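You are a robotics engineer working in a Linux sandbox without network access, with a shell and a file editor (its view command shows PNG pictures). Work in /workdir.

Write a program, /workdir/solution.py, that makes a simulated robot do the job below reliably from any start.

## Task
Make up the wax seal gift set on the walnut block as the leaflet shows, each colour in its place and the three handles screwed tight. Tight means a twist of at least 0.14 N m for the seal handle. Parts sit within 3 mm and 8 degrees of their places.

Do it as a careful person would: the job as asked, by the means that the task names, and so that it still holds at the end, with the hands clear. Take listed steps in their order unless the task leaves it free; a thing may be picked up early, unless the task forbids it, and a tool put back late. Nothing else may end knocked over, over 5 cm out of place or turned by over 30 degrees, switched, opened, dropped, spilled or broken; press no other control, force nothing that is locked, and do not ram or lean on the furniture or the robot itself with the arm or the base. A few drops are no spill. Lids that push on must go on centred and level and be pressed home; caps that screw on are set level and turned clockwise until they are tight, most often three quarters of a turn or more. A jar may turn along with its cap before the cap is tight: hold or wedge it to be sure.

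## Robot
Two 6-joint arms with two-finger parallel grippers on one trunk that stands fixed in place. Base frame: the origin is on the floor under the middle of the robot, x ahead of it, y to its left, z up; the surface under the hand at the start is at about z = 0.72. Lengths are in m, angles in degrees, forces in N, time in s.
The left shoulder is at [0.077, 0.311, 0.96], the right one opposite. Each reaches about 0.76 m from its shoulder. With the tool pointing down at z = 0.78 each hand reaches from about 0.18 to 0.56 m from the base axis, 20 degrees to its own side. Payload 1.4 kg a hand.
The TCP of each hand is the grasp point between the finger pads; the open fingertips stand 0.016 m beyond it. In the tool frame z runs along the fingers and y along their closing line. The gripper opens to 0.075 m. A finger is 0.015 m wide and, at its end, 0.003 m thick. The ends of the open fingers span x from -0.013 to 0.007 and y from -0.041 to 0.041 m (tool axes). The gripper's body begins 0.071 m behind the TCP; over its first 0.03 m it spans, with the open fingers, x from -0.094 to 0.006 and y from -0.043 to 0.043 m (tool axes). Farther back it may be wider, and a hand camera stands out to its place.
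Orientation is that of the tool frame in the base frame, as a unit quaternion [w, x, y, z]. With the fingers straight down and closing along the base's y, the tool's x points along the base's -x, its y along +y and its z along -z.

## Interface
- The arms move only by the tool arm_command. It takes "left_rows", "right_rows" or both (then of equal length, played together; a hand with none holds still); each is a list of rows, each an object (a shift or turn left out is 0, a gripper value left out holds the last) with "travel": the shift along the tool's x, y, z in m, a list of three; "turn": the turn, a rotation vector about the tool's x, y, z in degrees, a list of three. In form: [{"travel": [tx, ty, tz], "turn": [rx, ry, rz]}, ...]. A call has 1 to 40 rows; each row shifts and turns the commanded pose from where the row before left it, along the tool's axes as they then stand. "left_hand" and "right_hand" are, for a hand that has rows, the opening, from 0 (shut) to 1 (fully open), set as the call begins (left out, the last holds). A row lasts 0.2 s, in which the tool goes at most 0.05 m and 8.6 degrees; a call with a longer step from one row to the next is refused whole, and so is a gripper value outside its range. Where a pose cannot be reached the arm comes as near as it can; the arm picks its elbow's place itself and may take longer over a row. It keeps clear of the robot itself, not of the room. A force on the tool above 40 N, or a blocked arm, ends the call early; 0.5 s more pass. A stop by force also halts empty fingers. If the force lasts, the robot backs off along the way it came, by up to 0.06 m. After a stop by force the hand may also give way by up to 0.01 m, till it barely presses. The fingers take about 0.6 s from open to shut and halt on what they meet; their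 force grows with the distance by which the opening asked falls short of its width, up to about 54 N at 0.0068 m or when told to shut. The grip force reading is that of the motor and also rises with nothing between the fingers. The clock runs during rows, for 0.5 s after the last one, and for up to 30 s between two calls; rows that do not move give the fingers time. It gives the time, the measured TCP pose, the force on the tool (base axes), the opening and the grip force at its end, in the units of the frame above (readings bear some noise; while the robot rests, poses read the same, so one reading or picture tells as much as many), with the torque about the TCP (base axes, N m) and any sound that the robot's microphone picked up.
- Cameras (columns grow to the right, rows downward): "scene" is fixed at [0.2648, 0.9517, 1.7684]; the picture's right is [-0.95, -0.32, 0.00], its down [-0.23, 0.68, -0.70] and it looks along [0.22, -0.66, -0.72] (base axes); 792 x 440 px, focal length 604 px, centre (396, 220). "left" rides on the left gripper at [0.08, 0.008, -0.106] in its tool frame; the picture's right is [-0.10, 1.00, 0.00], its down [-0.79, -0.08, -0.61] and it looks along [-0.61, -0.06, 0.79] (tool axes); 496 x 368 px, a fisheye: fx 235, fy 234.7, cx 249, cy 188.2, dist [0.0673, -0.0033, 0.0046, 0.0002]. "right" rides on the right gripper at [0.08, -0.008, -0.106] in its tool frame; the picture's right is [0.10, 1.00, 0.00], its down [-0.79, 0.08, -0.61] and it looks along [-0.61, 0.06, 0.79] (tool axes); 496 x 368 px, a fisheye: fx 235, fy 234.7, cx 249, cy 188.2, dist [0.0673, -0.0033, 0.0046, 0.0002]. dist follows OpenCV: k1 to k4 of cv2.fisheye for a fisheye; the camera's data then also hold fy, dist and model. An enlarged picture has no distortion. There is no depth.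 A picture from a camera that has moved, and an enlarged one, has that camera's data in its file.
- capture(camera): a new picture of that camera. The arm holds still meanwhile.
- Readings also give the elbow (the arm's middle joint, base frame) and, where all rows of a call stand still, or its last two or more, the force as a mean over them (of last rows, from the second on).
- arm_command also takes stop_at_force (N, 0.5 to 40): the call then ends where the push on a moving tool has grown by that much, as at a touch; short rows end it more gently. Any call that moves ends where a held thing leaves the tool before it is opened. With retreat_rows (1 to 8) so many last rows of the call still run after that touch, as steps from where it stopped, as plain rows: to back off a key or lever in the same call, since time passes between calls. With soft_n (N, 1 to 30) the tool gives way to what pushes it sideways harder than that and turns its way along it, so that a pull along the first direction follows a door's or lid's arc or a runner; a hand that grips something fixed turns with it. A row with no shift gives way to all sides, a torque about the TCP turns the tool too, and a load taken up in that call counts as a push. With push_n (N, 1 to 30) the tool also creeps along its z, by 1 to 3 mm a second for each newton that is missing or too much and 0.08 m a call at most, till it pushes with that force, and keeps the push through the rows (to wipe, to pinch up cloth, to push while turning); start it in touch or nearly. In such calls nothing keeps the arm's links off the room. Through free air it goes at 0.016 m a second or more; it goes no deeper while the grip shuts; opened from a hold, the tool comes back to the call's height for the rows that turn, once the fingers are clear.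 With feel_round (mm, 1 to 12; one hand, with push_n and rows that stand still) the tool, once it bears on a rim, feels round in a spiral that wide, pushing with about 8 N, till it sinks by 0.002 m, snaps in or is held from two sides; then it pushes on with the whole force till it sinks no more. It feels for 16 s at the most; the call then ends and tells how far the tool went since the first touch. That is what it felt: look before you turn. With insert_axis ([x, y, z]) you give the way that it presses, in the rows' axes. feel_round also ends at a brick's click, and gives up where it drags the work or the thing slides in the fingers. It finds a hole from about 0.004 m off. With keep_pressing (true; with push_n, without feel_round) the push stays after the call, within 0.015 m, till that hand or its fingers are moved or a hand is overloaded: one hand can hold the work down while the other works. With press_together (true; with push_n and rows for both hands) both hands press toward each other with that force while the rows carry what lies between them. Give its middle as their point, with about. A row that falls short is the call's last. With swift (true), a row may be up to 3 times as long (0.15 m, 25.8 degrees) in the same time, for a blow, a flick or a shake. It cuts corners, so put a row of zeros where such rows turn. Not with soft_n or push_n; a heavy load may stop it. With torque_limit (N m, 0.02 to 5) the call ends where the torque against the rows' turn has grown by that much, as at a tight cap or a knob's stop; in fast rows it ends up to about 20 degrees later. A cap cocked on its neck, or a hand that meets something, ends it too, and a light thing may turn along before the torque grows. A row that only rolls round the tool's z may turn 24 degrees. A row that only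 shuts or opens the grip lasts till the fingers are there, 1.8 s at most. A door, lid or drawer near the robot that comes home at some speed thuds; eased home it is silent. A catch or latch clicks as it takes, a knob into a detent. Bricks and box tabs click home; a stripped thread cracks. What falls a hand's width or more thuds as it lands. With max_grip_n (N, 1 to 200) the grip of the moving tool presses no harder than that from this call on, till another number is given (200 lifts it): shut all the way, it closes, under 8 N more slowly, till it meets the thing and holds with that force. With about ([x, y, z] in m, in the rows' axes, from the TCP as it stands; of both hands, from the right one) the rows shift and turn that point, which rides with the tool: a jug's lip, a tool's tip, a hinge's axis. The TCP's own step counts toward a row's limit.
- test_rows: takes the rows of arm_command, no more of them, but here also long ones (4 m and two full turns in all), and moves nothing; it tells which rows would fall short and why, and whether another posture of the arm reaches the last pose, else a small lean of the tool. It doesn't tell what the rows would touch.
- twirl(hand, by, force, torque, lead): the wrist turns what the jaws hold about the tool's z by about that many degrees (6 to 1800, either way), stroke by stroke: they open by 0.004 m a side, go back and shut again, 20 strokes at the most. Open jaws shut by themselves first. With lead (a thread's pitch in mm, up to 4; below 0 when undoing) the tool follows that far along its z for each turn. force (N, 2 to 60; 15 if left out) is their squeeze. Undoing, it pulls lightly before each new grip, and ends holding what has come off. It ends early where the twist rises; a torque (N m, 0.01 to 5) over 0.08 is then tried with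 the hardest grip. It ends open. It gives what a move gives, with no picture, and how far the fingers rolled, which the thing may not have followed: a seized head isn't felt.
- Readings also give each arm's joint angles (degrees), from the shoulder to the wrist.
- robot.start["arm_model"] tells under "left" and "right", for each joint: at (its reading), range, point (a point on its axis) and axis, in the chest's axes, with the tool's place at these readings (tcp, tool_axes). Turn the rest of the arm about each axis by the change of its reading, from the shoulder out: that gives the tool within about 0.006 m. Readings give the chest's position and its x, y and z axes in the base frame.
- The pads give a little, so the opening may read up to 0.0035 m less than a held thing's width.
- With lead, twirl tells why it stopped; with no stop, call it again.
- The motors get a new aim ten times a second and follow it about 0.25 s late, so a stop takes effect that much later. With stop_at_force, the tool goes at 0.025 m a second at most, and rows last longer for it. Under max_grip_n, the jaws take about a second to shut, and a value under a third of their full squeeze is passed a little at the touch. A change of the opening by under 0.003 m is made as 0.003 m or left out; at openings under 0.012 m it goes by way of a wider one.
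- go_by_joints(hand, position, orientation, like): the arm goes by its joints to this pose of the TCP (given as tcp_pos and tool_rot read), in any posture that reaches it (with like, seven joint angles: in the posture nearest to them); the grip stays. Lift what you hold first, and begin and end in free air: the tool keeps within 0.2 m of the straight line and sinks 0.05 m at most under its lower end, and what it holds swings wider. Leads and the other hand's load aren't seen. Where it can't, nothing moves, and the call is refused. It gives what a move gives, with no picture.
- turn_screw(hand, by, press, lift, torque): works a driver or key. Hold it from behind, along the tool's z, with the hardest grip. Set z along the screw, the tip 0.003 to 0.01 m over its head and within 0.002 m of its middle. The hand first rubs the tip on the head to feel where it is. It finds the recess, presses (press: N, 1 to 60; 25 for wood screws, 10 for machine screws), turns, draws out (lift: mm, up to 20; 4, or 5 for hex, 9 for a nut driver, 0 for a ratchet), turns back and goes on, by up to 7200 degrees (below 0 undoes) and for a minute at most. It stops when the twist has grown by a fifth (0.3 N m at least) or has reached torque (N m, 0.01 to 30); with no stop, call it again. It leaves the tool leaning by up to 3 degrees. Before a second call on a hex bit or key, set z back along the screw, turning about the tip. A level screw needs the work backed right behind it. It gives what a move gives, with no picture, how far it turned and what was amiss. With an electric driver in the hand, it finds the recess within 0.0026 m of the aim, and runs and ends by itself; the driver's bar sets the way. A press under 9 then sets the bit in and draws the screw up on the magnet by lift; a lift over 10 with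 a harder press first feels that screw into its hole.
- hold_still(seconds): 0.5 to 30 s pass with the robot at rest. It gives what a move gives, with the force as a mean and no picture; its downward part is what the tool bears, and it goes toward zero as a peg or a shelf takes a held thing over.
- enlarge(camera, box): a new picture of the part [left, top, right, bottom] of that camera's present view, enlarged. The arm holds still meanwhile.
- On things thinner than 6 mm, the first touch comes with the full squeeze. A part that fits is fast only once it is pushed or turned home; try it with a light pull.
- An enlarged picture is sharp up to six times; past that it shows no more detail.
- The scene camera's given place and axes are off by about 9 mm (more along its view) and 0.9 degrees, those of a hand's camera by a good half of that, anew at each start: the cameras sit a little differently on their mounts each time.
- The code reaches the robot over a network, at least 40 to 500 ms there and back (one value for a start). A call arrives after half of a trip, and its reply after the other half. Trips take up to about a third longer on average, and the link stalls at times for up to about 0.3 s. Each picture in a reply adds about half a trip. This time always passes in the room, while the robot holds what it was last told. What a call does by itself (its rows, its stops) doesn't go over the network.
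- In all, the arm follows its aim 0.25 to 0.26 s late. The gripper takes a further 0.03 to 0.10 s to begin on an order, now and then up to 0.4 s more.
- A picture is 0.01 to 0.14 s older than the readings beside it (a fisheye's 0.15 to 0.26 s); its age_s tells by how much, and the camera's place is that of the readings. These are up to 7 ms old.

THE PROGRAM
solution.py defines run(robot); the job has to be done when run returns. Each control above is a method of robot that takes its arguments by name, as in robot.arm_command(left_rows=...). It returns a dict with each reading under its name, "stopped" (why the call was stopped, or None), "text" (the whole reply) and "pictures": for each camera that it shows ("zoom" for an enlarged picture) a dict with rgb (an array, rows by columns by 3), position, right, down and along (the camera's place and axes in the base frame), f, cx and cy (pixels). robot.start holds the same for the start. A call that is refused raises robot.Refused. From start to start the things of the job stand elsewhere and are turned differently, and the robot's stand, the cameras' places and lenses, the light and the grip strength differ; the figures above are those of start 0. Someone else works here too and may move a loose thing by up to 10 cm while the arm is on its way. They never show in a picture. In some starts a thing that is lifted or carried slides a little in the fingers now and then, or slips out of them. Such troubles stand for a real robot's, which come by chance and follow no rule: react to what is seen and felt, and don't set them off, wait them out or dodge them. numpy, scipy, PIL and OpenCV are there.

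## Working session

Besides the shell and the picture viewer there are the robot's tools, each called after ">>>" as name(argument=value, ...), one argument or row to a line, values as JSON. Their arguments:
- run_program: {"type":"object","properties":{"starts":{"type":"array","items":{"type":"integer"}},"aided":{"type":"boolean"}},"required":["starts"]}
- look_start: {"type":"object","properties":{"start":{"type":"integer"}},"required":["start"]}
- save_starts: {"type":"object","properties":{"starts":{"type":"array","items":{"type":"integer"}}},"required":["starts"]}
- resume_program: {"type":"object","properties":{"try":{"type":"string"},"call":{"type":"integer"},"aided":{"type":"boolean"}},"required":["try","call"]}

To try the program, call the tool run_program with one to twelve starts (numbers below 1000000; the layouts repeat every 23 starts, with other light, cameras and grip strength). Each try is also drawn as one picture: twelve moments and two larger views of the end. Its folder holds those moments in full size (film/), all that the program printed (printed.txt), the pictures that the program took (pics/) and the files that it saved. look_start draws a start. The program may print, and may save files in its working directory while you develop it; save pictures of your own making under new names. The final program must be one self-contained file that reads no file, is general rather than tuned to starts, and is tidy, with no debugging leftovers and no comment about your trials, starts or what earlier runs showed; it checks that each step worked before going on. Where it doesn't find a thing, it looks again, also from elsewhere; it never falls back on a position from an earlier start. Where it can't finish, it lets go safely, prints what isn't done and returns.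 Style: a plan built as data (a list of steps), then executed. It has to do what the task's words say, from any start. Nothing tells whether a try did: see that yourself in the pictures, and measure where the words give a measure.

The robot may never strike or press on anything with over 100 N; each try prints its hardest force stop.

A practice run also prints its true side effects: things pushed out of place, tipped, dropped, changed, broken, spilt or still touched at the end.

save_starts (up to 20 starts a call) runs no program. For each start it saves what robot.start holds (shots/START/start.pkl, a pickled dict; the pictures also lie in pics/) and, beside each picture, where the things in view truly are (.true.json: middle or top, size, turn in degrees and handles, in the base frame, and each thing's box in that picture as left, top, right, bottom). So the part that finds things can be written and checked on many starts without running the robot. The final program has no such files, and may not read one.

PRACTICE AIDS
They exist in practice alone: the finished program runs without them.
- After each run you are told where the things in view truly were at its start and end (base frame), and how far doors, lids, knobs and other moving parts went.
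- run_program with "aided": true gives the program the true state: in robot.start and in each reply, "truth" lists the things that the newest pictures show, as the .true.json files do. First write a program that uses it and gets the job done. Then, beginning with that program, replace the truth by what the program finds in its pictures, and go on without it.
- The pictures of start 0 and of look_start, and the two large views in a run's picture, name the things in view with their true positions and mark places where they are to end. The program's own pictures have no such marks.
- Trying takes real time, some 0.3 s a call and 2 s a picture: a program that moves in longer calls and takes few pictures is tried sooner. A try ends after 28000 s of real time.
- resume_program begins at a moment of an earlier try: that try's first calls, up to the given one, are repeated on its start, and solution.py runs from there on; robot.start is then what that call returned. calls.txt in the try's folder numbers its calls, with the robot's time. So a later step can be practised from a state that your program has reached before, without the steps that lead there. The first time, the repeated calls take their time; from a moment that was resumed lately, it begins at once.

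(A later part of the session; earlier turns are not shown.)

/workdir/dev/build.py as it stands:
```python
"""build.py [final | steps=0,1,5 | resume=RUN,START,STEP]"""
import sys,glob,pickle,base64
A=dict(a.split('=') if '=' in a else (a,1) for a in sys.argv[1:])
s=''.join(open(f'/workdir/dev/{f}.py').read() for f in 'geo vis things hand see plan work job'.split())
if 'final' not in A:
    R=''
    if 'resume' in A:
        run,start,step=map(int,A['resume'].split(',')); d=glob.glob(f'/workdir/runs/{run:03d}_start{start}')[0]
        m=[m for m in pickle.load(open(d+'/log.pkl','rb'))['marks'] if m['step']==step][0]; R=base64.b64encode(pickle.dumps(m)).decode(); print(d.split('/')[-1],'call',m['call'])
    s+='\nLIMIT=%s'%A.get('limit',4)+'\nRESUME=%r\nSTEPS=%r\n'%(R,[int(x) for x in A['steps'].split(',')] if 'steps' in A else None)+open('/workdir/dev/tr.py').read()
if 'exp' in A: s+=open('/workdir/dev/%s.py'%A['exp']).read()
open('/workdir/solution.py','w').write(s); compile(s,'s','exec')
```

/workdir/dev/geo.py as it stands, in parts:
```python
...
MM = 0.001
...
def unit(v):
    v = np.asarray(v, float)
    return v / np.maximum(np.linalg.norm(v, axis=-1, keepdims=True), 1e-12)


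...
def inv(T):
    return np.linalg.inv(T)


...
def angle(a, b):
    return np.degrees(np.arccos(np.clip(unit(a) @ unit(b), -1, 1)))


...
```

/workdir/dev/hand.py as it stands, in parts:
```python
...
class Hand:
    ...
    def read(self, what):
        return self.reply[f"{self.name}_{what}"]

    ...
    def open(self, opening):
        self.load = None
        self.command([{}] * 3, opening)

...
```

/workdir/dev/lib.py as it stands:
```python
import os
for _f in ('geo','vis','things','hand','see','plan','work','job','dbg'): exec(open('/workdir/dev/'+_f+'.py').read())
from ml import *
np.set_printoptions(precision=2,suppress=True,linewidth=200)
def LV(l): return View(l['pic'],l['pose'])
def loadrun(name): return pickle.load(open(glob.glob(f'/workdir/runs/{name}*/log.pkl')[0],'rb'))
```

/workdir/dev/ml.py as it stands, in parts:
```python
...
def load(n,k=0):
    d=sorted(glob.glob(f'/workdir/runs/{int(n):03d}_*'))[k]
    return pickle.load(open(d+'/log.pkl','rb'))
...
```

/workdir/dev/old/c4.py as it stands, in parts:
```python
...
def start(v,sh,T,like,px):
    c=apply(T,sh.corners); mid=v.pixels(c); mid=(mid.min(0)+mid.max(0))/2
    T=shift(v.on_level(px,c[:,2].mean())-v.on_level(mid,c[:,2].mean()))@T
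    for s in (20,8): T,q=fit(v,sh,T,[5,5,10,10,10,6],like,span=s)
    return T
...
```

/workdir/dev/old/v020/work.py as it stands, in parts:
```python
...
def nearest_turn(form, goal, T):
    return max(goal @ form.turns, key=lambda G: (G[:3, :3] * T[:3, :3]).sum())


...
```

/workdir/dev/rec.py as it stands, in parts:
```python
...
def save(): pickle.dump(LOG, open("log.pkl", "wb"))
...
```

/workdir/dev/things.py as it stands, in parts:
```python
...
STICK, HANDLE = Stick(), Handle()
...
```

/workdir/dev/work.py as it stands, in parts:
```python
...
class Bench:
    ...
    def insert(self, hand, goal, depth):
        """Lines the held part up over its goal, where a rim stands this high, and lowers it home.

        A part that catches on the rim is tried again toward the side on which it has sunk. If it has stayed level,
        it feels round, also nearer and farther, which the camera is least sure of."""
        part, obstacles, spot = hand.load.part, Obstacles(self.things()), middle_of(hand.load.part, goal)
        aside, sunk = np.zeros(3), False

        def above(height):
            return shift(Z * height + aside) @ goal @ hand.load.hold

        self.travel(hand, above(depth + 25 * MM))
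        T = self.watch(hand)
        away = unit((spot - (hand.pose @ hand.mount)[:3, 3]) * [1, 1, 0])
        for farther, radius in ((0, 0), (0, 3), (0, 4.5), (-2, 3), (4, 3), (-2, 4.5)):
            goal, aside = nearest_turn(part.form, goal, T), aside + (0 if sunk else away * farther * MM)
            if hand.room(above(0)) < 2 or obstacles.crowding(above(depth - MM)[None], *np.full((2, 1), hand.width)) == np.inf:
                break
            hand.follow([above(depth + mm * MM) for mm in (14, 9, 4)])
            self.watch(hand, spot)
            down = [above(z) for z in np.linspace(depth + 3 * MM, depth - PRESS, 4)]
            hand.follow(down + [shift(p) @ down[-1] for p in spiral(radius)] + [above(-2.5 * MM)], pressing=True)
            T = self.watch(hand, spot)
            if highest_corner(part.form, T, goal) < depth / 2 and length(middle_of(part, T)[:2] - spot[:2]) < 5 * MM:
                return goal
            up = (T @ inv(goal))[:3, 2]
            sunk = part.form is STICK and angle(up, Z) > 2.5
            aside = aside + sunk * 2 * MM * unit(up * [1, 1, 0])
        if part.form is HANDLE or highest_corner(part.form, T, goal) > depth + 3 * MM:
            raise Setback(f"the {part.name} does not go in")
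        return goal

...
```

```bash
cd /workdir/dev; python3 - <<'E'
def sub(f,a,b):
    s=open(f).read(); assert s.count(a)==1,(f,a,s.count(a)); open(f,'w').write(s.replace(a,b))
sub('work.py','''        A part that catches on the rim is tried again toward the side on which it has sunk. If it has stayed level,
        it feels round, also nearer and farther, which the camera is least sure of."""''','''        A stick that catches on the rim with one end is tried again toward the other. Otherwise a part that catches
        feels round, also nearer and farther, which the camera is least sure of."""''')
sub('work.py','''        aside, sunk = np.zeros(3), False
''','''        aside, downhill = np.zeros(3), None
''')
sub('work.py','''            goal, aside = nearest_turn(part.form, goal, T), aside + (0 if sunk else away * farther * MM)
''','''            step, radius = (farther * away, radius) if downhill is None else (2 * downhill, 0)
            goal, aside = nearest_turn(part.form, goal, T), aside + step * MM
''')
sub('work.py','''            up = (T @ inv(goal))[:3, 2]
            sunk = part.form is STICK and angle(up, Z) > 2.5
            aside = aside + sunk * 2 * MM * unit(up * [1, 1, 0])
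''','''            downhill = -np.sign(T[2, 0]) * X * np.sign(T[0, 0]) if part.form is STICK and abs(T[2, 0]) > 0.03 else None
''')
sub('work.py','-np.sign(T[2, 0]) * X * np.sign(T[0, 0])','-np.sign(T[2, 0] * T[0, 0]) * X')
E
grep -n "upside\|tea light" /workdir/runs/030_start*/trace.txt | grep -c . ; OMP_NUM_THREADS=1 python3 c69.py | awk 'NR<3||NR%4==0' | cut -c1-150; OMP_NUM_THREADS=1 timeout 500 python3 c62.py 2>&1 | tail -5
```

```text
199
dict_keys(['red stick', 'green stick', 'blue stick', 'purple stick', 'tea light', 'square die', 'hexagonal die', 'triangular die', 'teal handle', 'pin
[np.float64(374.85), np.float64(199.95), np.float64(128.15), np.float64(18.4), np.float64(4.85)]
2 [ -38. -294.   65.] [ 6. 61. 54. 75. 10. 12.] z [-0.18  0.15 -0.97] x [-0.97  0.12  0.2 ] wrist [  36. -324.  218.] low 102 room 16
6 [ -17. -292.  167.] [ 6. 52. 45. 83. 10. 12.] z [-0.02  0.17 -0.99] x [-0.99  0.11  0.03] wrist [  29. -324.  330.] low 218 room 7
10 [   4. -252.  157.] [ 9. 48. 54. 68. 16.  7.] z [ 0.11  0.29 -0.95] x [-0.99 -0.04 -0.13] wrist [  28. -298.  321.] low 203 room 22
14 [  18. -210.  154.] [12. 44. 63. 54. 22.  1.] z [ 0.22  0.43 -0.88] x [-0.93 -0.18 -0.31] wrist [  23. -273.  314.] low 190 room 37
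18 [  24. -169.  156.] [15. 41. 72. 39. 28. -5.] z [ 0.28  0.56 -0.78] x [-0.81 -0.29 -0.5 ] wrist [  13. -250.  307.] low 164 room 51
22 [  21. -129.  163.] [ 18.  37.  81.  25.  34. -10.] z [ 0.31  0.69 -0.66] x [-0.64 -0.36 -0.68] wrist [  -2. -228.  302.] low 143 room 52
26 [  8. -92. 175.] [ 21.  33.  90.  10.  40. -16.] z [ 0.29  0.8  -0.52] x [-0.42 -0.39 -0.82] wrist [ -21. -208.  298.] low 130 room 46
30 [-14. -59. 191.] [ 24.  29.  99.  -4.  46. -22.] z [ 0.23  0.89 -0.38] x [-0.17 -0.35 -0.92] wrist [ -45. -192.  296.] low 127 room 40
34 [-27. -44. 141.] [ 26.  35. 107. -23.  49. -25.] z [ 0.18  0.93 -0.32] x [-0.04 -0.32 -0.95] wrist [ -56. -185.  235.] low 69 room 36
20
the teal handle stays out of reach
68
```

```bash
cd /workdir/dev; cat c62.py; OMP_NUM_THREADS=1 timeout 500 python3 c62.py 2>&1 | head -20
```

```text
from lib import *
# smoke test of the motions with an ideal robot and mocked looks
S=pickle.load(open('/workdir/shots/0/start.pkl','rb'))
class R:
    start=S; Refused=KeyError
    def __init__(s): s.r=dict(S); s.n=0
    def arm_command(s,**a):
        h='left' if 'left_rows' in a else 'right'; T=read_pose(s.r,h); assert 1<=len(a[h+'_rows'])<=40
        for r in a[h+'_rows']:
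            t,v=np.array(r.get('travel',[0,0,0.])),np.array(r.get('turn',[0,0,0.])); assert length(t)<=.05 and length(v)<=8.6
            T=T@frame(turn(v)[:3,:3],t)
        s.r=dict(s.r); s.r[h+'_tcp_pos']=T[:3,3]; s.r[h+'_tool_rot']=np.roll(Rotation.from_matrix(T[:3,:3]).as_quat(),1); s.r['stopped']=None; s.n+=1
        if h+'_hand' in a: s.r[h+'_width']=max(a[h+'_hand']*.075,s.w if a[h+'_hand']==0 else 0)
        import json; json.dumps(a)
        return s.r
r=R(); b=Bench(r)
for h in b.hands: h.base=shift([-.515,-.025,-.748]); h.anchors=[0]
def find(part):
    s=Sighting(part,P[part.name],.8,.2); b.sightings=[s]; return s
b.find=find; b.search=lambda *a:[s for s in b.sightings]; b.watch=lambda h,p=None:h.pose@inv(h.load.hold)
b.examine=lambda *a:0.; b.amiss=lambda *a,**k:[]
P={'square die':shift([-.15,-.2,TABLE]),'teal handle':attitude(HANDLE,HANDLE.rests[0],90,[.2,-.08,TABLE+.0121])}
_l=b.lose
def lose(part,T): P[part.name]=T; _l(part,T)
b.lose=lose
r.w=.0066; b.put('square die',seat_of('square pocket'),POCKET_DEPTH); print(r.n)
r.w=.026; k=[0]
def hc(*a): k[0]+=1; return .004*(k[0]<3)
highest_corner=hc
try: b.screw_on('teal handle','square die')
except Setback as e: print(e)
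print(r.n)
20
the teal handle stays out of reach
68
```

```bash
cd /workdir/runs; grep -h -B1 "has slipped" 0{1,2,3}*/trace.txt 2>/dev/null | grep -v "^--" | cut -c1-130 | head -70; grep -c "has slipped" 02[0-9]*/trace.txt 030*/trace.txt | grep -v ":0"
```

```text
 71  153   ! left F [-0.7  0.1  0.2] stopped in row 15 (left hand): the held thing left the tool; the commanded pose is now the me
 71  153 SETBACK the red stick has slipped out of the fingers
  File "solution.py", line 653, in follow
    raise Setback(f"the {self.load.part.name} has slipped out of the fingers")
<run_path>.Setback: the red stick has slipped out of the fingers
374  855   ! right F [-1.7 -1.7  0.3] stopped in row 4 (right hand): the held thing left the tool; the commanded pose is now the m
374  855 SETBACK the teal handle has slipped
218  483   ! right F [ 2.  -1.  -0.5] stopped in row 6 (right hand): the held thing left the tool; the commanded pose is now the m
218  483 SETBACK the teal handle has slipped
268  642   ! right F [ 2.4  0.6 -0.9] stopped in row 4 (right hand): the held thing left the tool; the commanded pose is now the m
268  642 SETBACK the teal handle has slipped
268  642 RECOVER
269  643 SETBACK the teal handle has slipped
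628 1121   ! right F [-0.1 -0.4 -0.6] stopped in row 6 (right hand): the held thing left the tool; the commanded pose is now the m
628 1121 SETBACK the pink handle has slipped
840 1553   ! right F [-0.5 -0.6 -1.3] stopped in row 5 (right hand): the held thing left the tool; the commanded pose is now the m
840 1553 SETBACK the yellow handle has slipped
840 1553 RECOVER 
841 1554 SETBACK the yellow handle has slipped
 84  180   ! left F [1.  0.1 0.2] stopped in row 7 (left hand): the held thing left the tool; the commanded pose is now the measur
 84  180 SETBACK the red stick has slipped
103  204   ! left F [-1.1  0.2  0. ] stopped in row 6 (left hand): the held thing left the tool; the commanded pose is now the mea
103  204 SETBACK the red stick has slipped
148  258   ! left F [-1.2  0.1 -0.2] stopped in row 4 (left hand): the held thing left the tool; the commanded pose is now the mea
148  258 SETBACK the green stick has slipped
813 1427   ! right F [ 1.5 -1.3 -2.1] stopped in row 5 (right hand): the held thing left the tool; the commanded pose is now the m
813 1427 SETBACK the yellow handle has slipped
813 1427 RECOVER 
814 1428 SETBACK the yellow handle has slipped
551  906   ! right F [ 1.4 -0.3 -0.7] stopped in row 7 (right hand): the held thing left the tool; the commanded pose is now the m
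551  906 SETBACK the pink handle has slipped
 75  152   ! left F [-1.1  0.7 -1.2] stopped in row 10 (left hand): the held thing left the tool; the commanded pose is now the me
 75  152 SETBACK the pink handle has slipped
 75  152 RECOVER 
 76  153 SETBACK the pink handle has slipped
108  268   ! left F [-1.7  0.  -1.6] stopped in row 5 (left hand): the held thing left the tool; the commanded pose is now the mea
108  268 SETBACK the pink handle has slipped
491  854   ! right F [ 0.7  0.1 -2.1] stopped in row 4 (right hand): the held thing left the tool; the commanded pose is now the m
491  854 SETBACK the pink handle has slipped
491  854 RECOVER 
492  856 SETBACK the pink handle has slipped
390  632   ! right F [-1.6 -0.3  0.6] stopped in row 3 (right hand): the held thing left the tool; the commanded pose is now the m
390  632 SETBACK the teal handle has slipped
528  908   ! right F [ 0.6 -0.5 -0.1] stopped in row 6 (right hand): the held thing left the tool; the commanded pose is now the m
528  908 SETBACK the pink handle has slipped
020_start5/trace.txt:3
023_start1/trace.txt:1
024_start10/trace.txt:1
024_start6/trace.txt:2
025_start6/trace.txt:3
025_start7/trace.txt:5
025_start8/trace.txt:1
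026_start10/trace.txt:2
028_start33/trace.txt:1
030_start1/trace.txt:2
030_start10/trace.txt:1
030_start7/trace.txt:1
```

```bash
cd /workdir; ls; ls runs | head -12; ls runs/001*/pics | head -30; ls *.png /tmp/*.png 2>/dev/null | head -30
```

```text
dev
pics
runs
shots
solution.py
start0
002_start1
003_start1
004_start1
005_start1
006_start4
007_start0
007_start24
007_start26
007_start31
008_start26
010_start0
011_start0
/tmp/m.png
/tmp/m1.png
/tmp/m2.png
/tmp/p.pngls: cannot access 'runs/001*/pics': No such file or directory
```

```bash
cd /workdir; ls pics | head -30; ls runs/002_start1/pics | head -20; ls start0/pics
```

```text
000_scene.png
000_left.json
000_left.png
000_right.json
000_right.png
000_scene.json
000_scene.png
```

View /workdir/runs/030_start31/film.png

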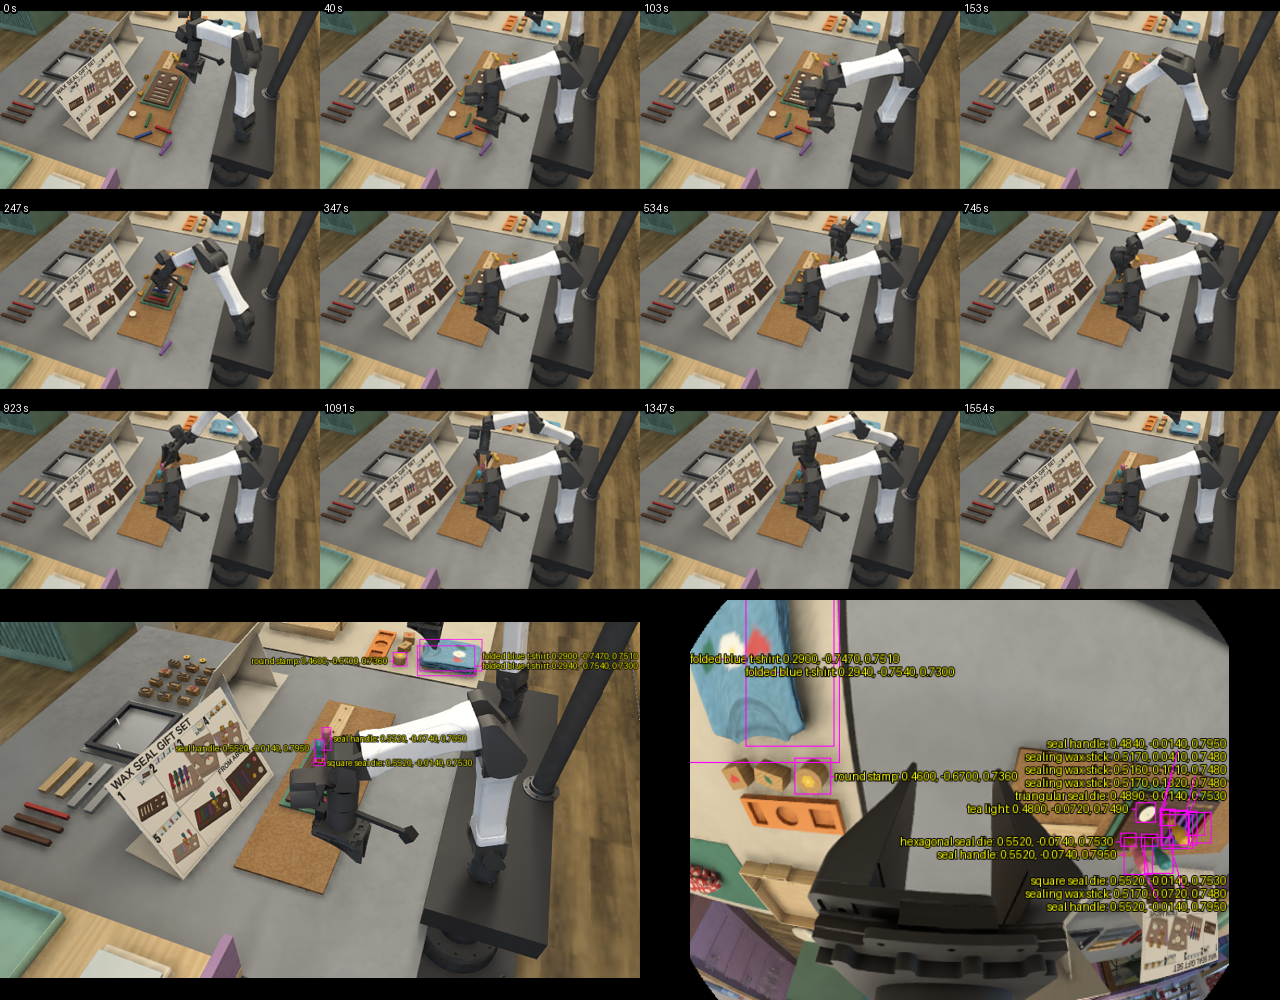

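```bash
cd /workdir; ls shots; python3 - <<'E'
import pickle,numpy as np,cv2,glob,json
from PIL import Image,ImageDraw
ims=[]
for s in [0,1,2,3,4,5,6,7,8,9,10,11,24,28,33,47,52,57]:
    S=pickle.load(open(f'shots/{s}/start.pkl','rb')); p=S['pictures']['scene']
    T=[t for f in glob.glob(f'shots/{s}/pics/*.true.json') for t in (lambda j: j if isinstance(j,list) else j.get('things',j.get('truth',[])))(json.load(open(f)))]
    rgb=p['rgb']; g=cv2.GaussianBlur(rgb.astype(np.float32),(0,0),1)
    crop=rgb[100:400,60:360]; im=Image.fromarray(crop).resize((330,330),Image.LANCZOS); ImageDraw.Draw(im).text((3,3),str(s),fill=(255,255,0)); ims.append(np.array(im))
Image.fromarray(np.vstack([np.hstack(ims[i:i+6]) for i in range(0,18,6)])).save('/tmp/m.png')
E
```

```text
0
1
10
11
2
23
25
27
28
29
3
30
32
33
34
4
46
47
48
49
5
50
51
52
53
54
55
56
6
7
8
9Traceback (most recent call last):
  File "<stdin>", line 5, in <module>
FileNotFoundError: [Errno 2] No such file or directory: 'shots/24/start.pkl'
```

View /tmp/m.png

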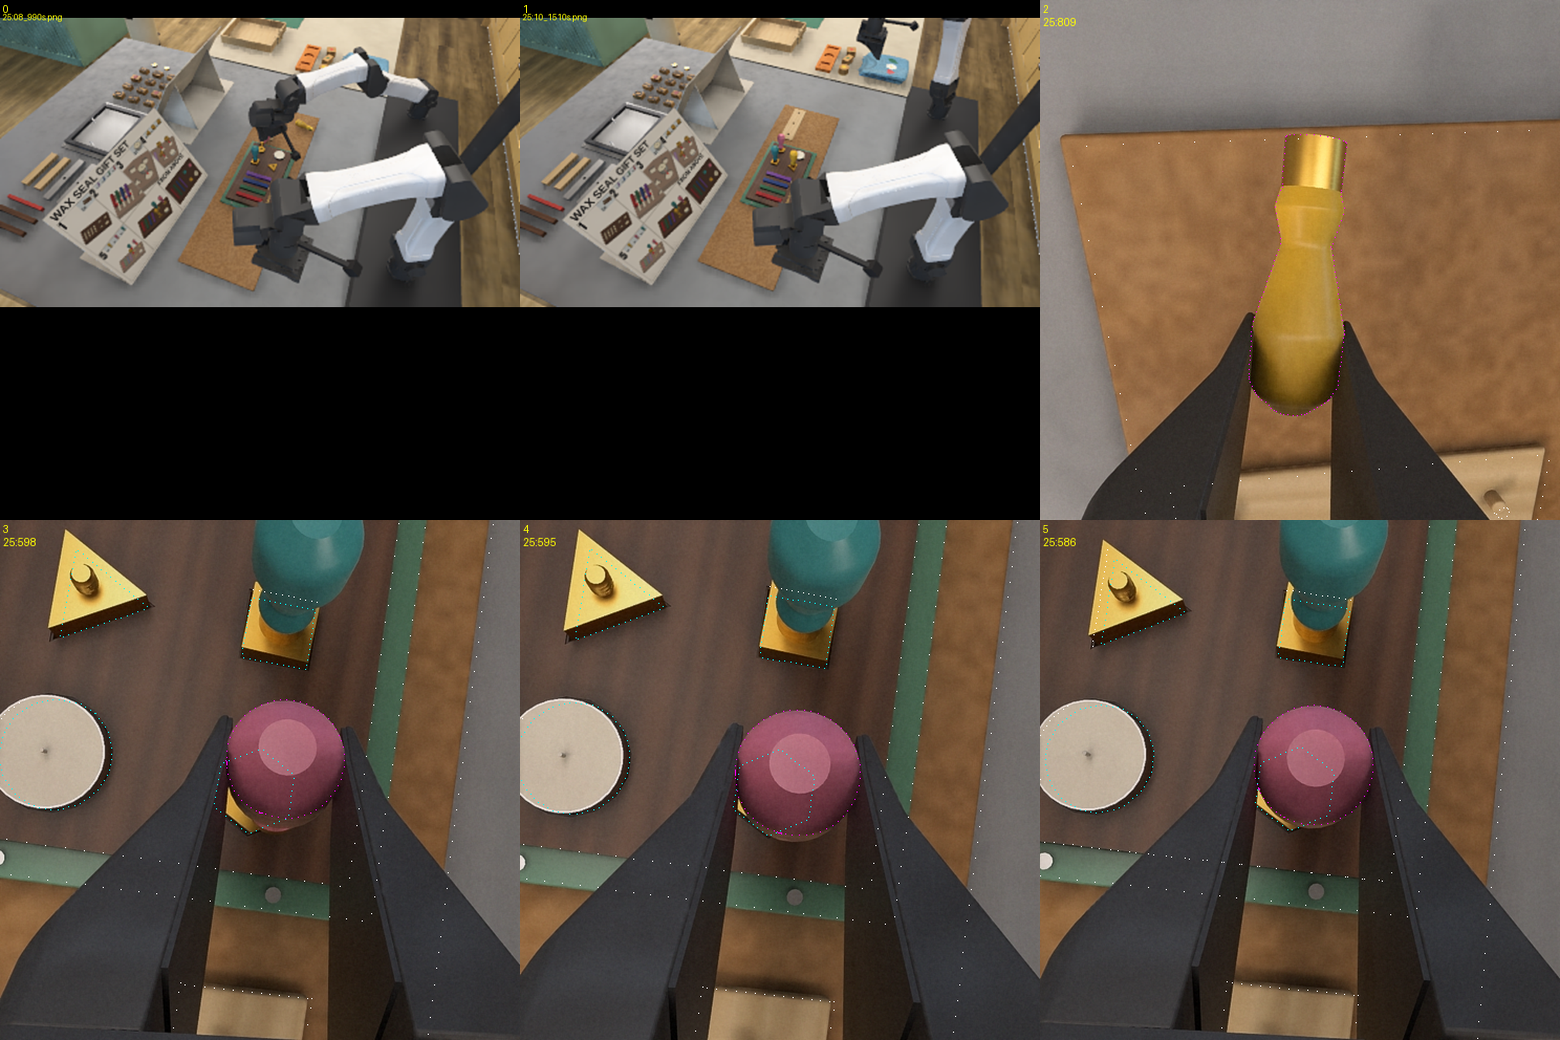

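```bash
cd /workdir; python3 - <<'E'
import pickle,numpy as np,cv2,glob,json
from PIL import Image,ImageDraw
ims=[]
for s in [0,1,2,3,4,5,6,7,8,9,10,11,25,33,52]:
    S=pickle.load(open(f'shots/{s}/start.pkl','rb')); p=S['pictures']['scene']
    crop=p['rgb'][60:380,80:400]; im=Image.fromarray(crop).resize((400,400),Image.LANCZOS); ImageDraw.Draw(im).text((3,3),str(s),fill=(255,255,0)); ims.append(np.array(im))
Image.fromarray(np.vstack([np.hstack(ims[i:i+5]) for i in range(0,15,5)])).save('/tmp/m1.png')
E
```

```text
(no output)
```

View /tmp/m1.png

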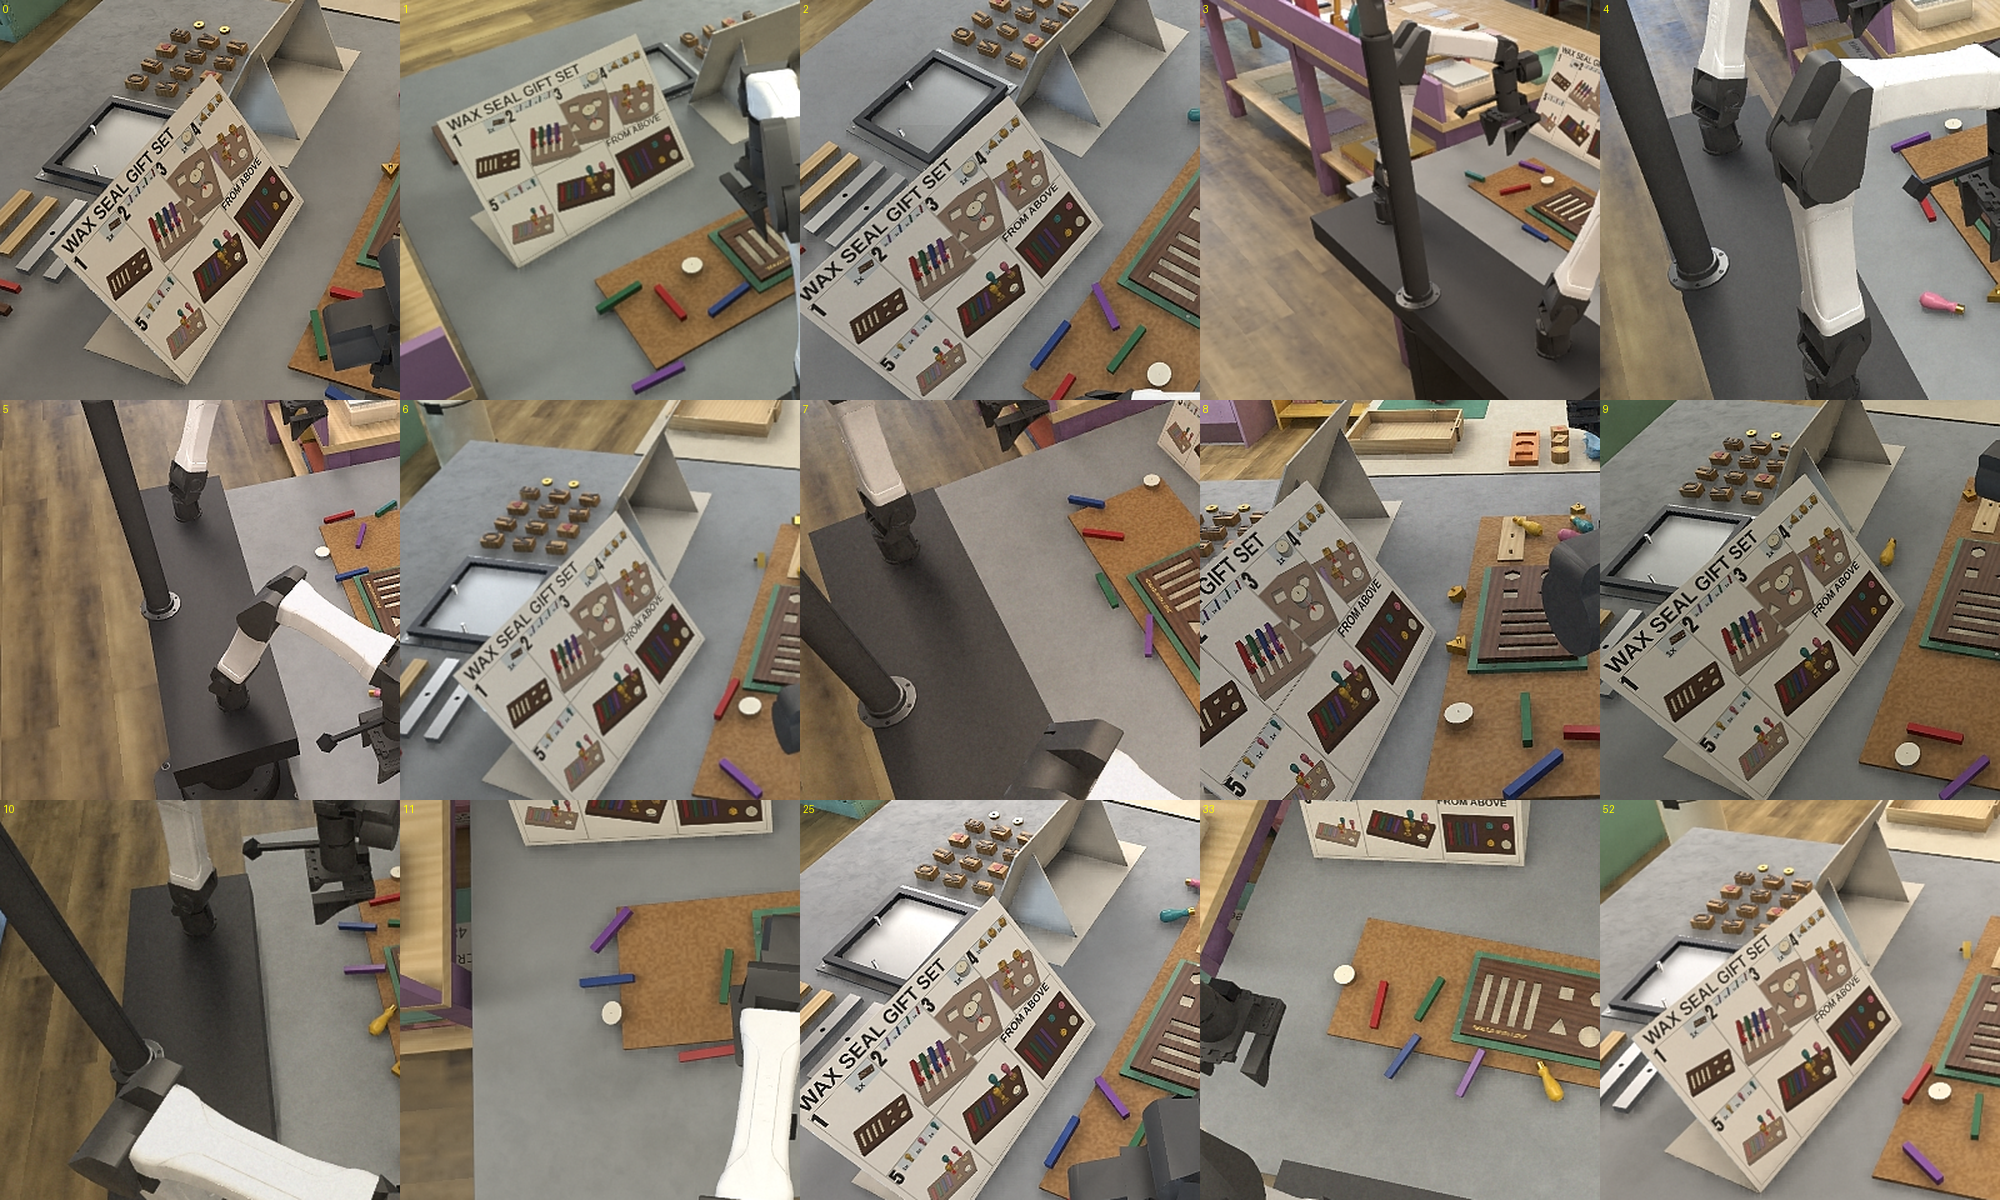

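```bash
cd /workdir/dev; python3 build.py limit=10
```

```text
(no output)
```

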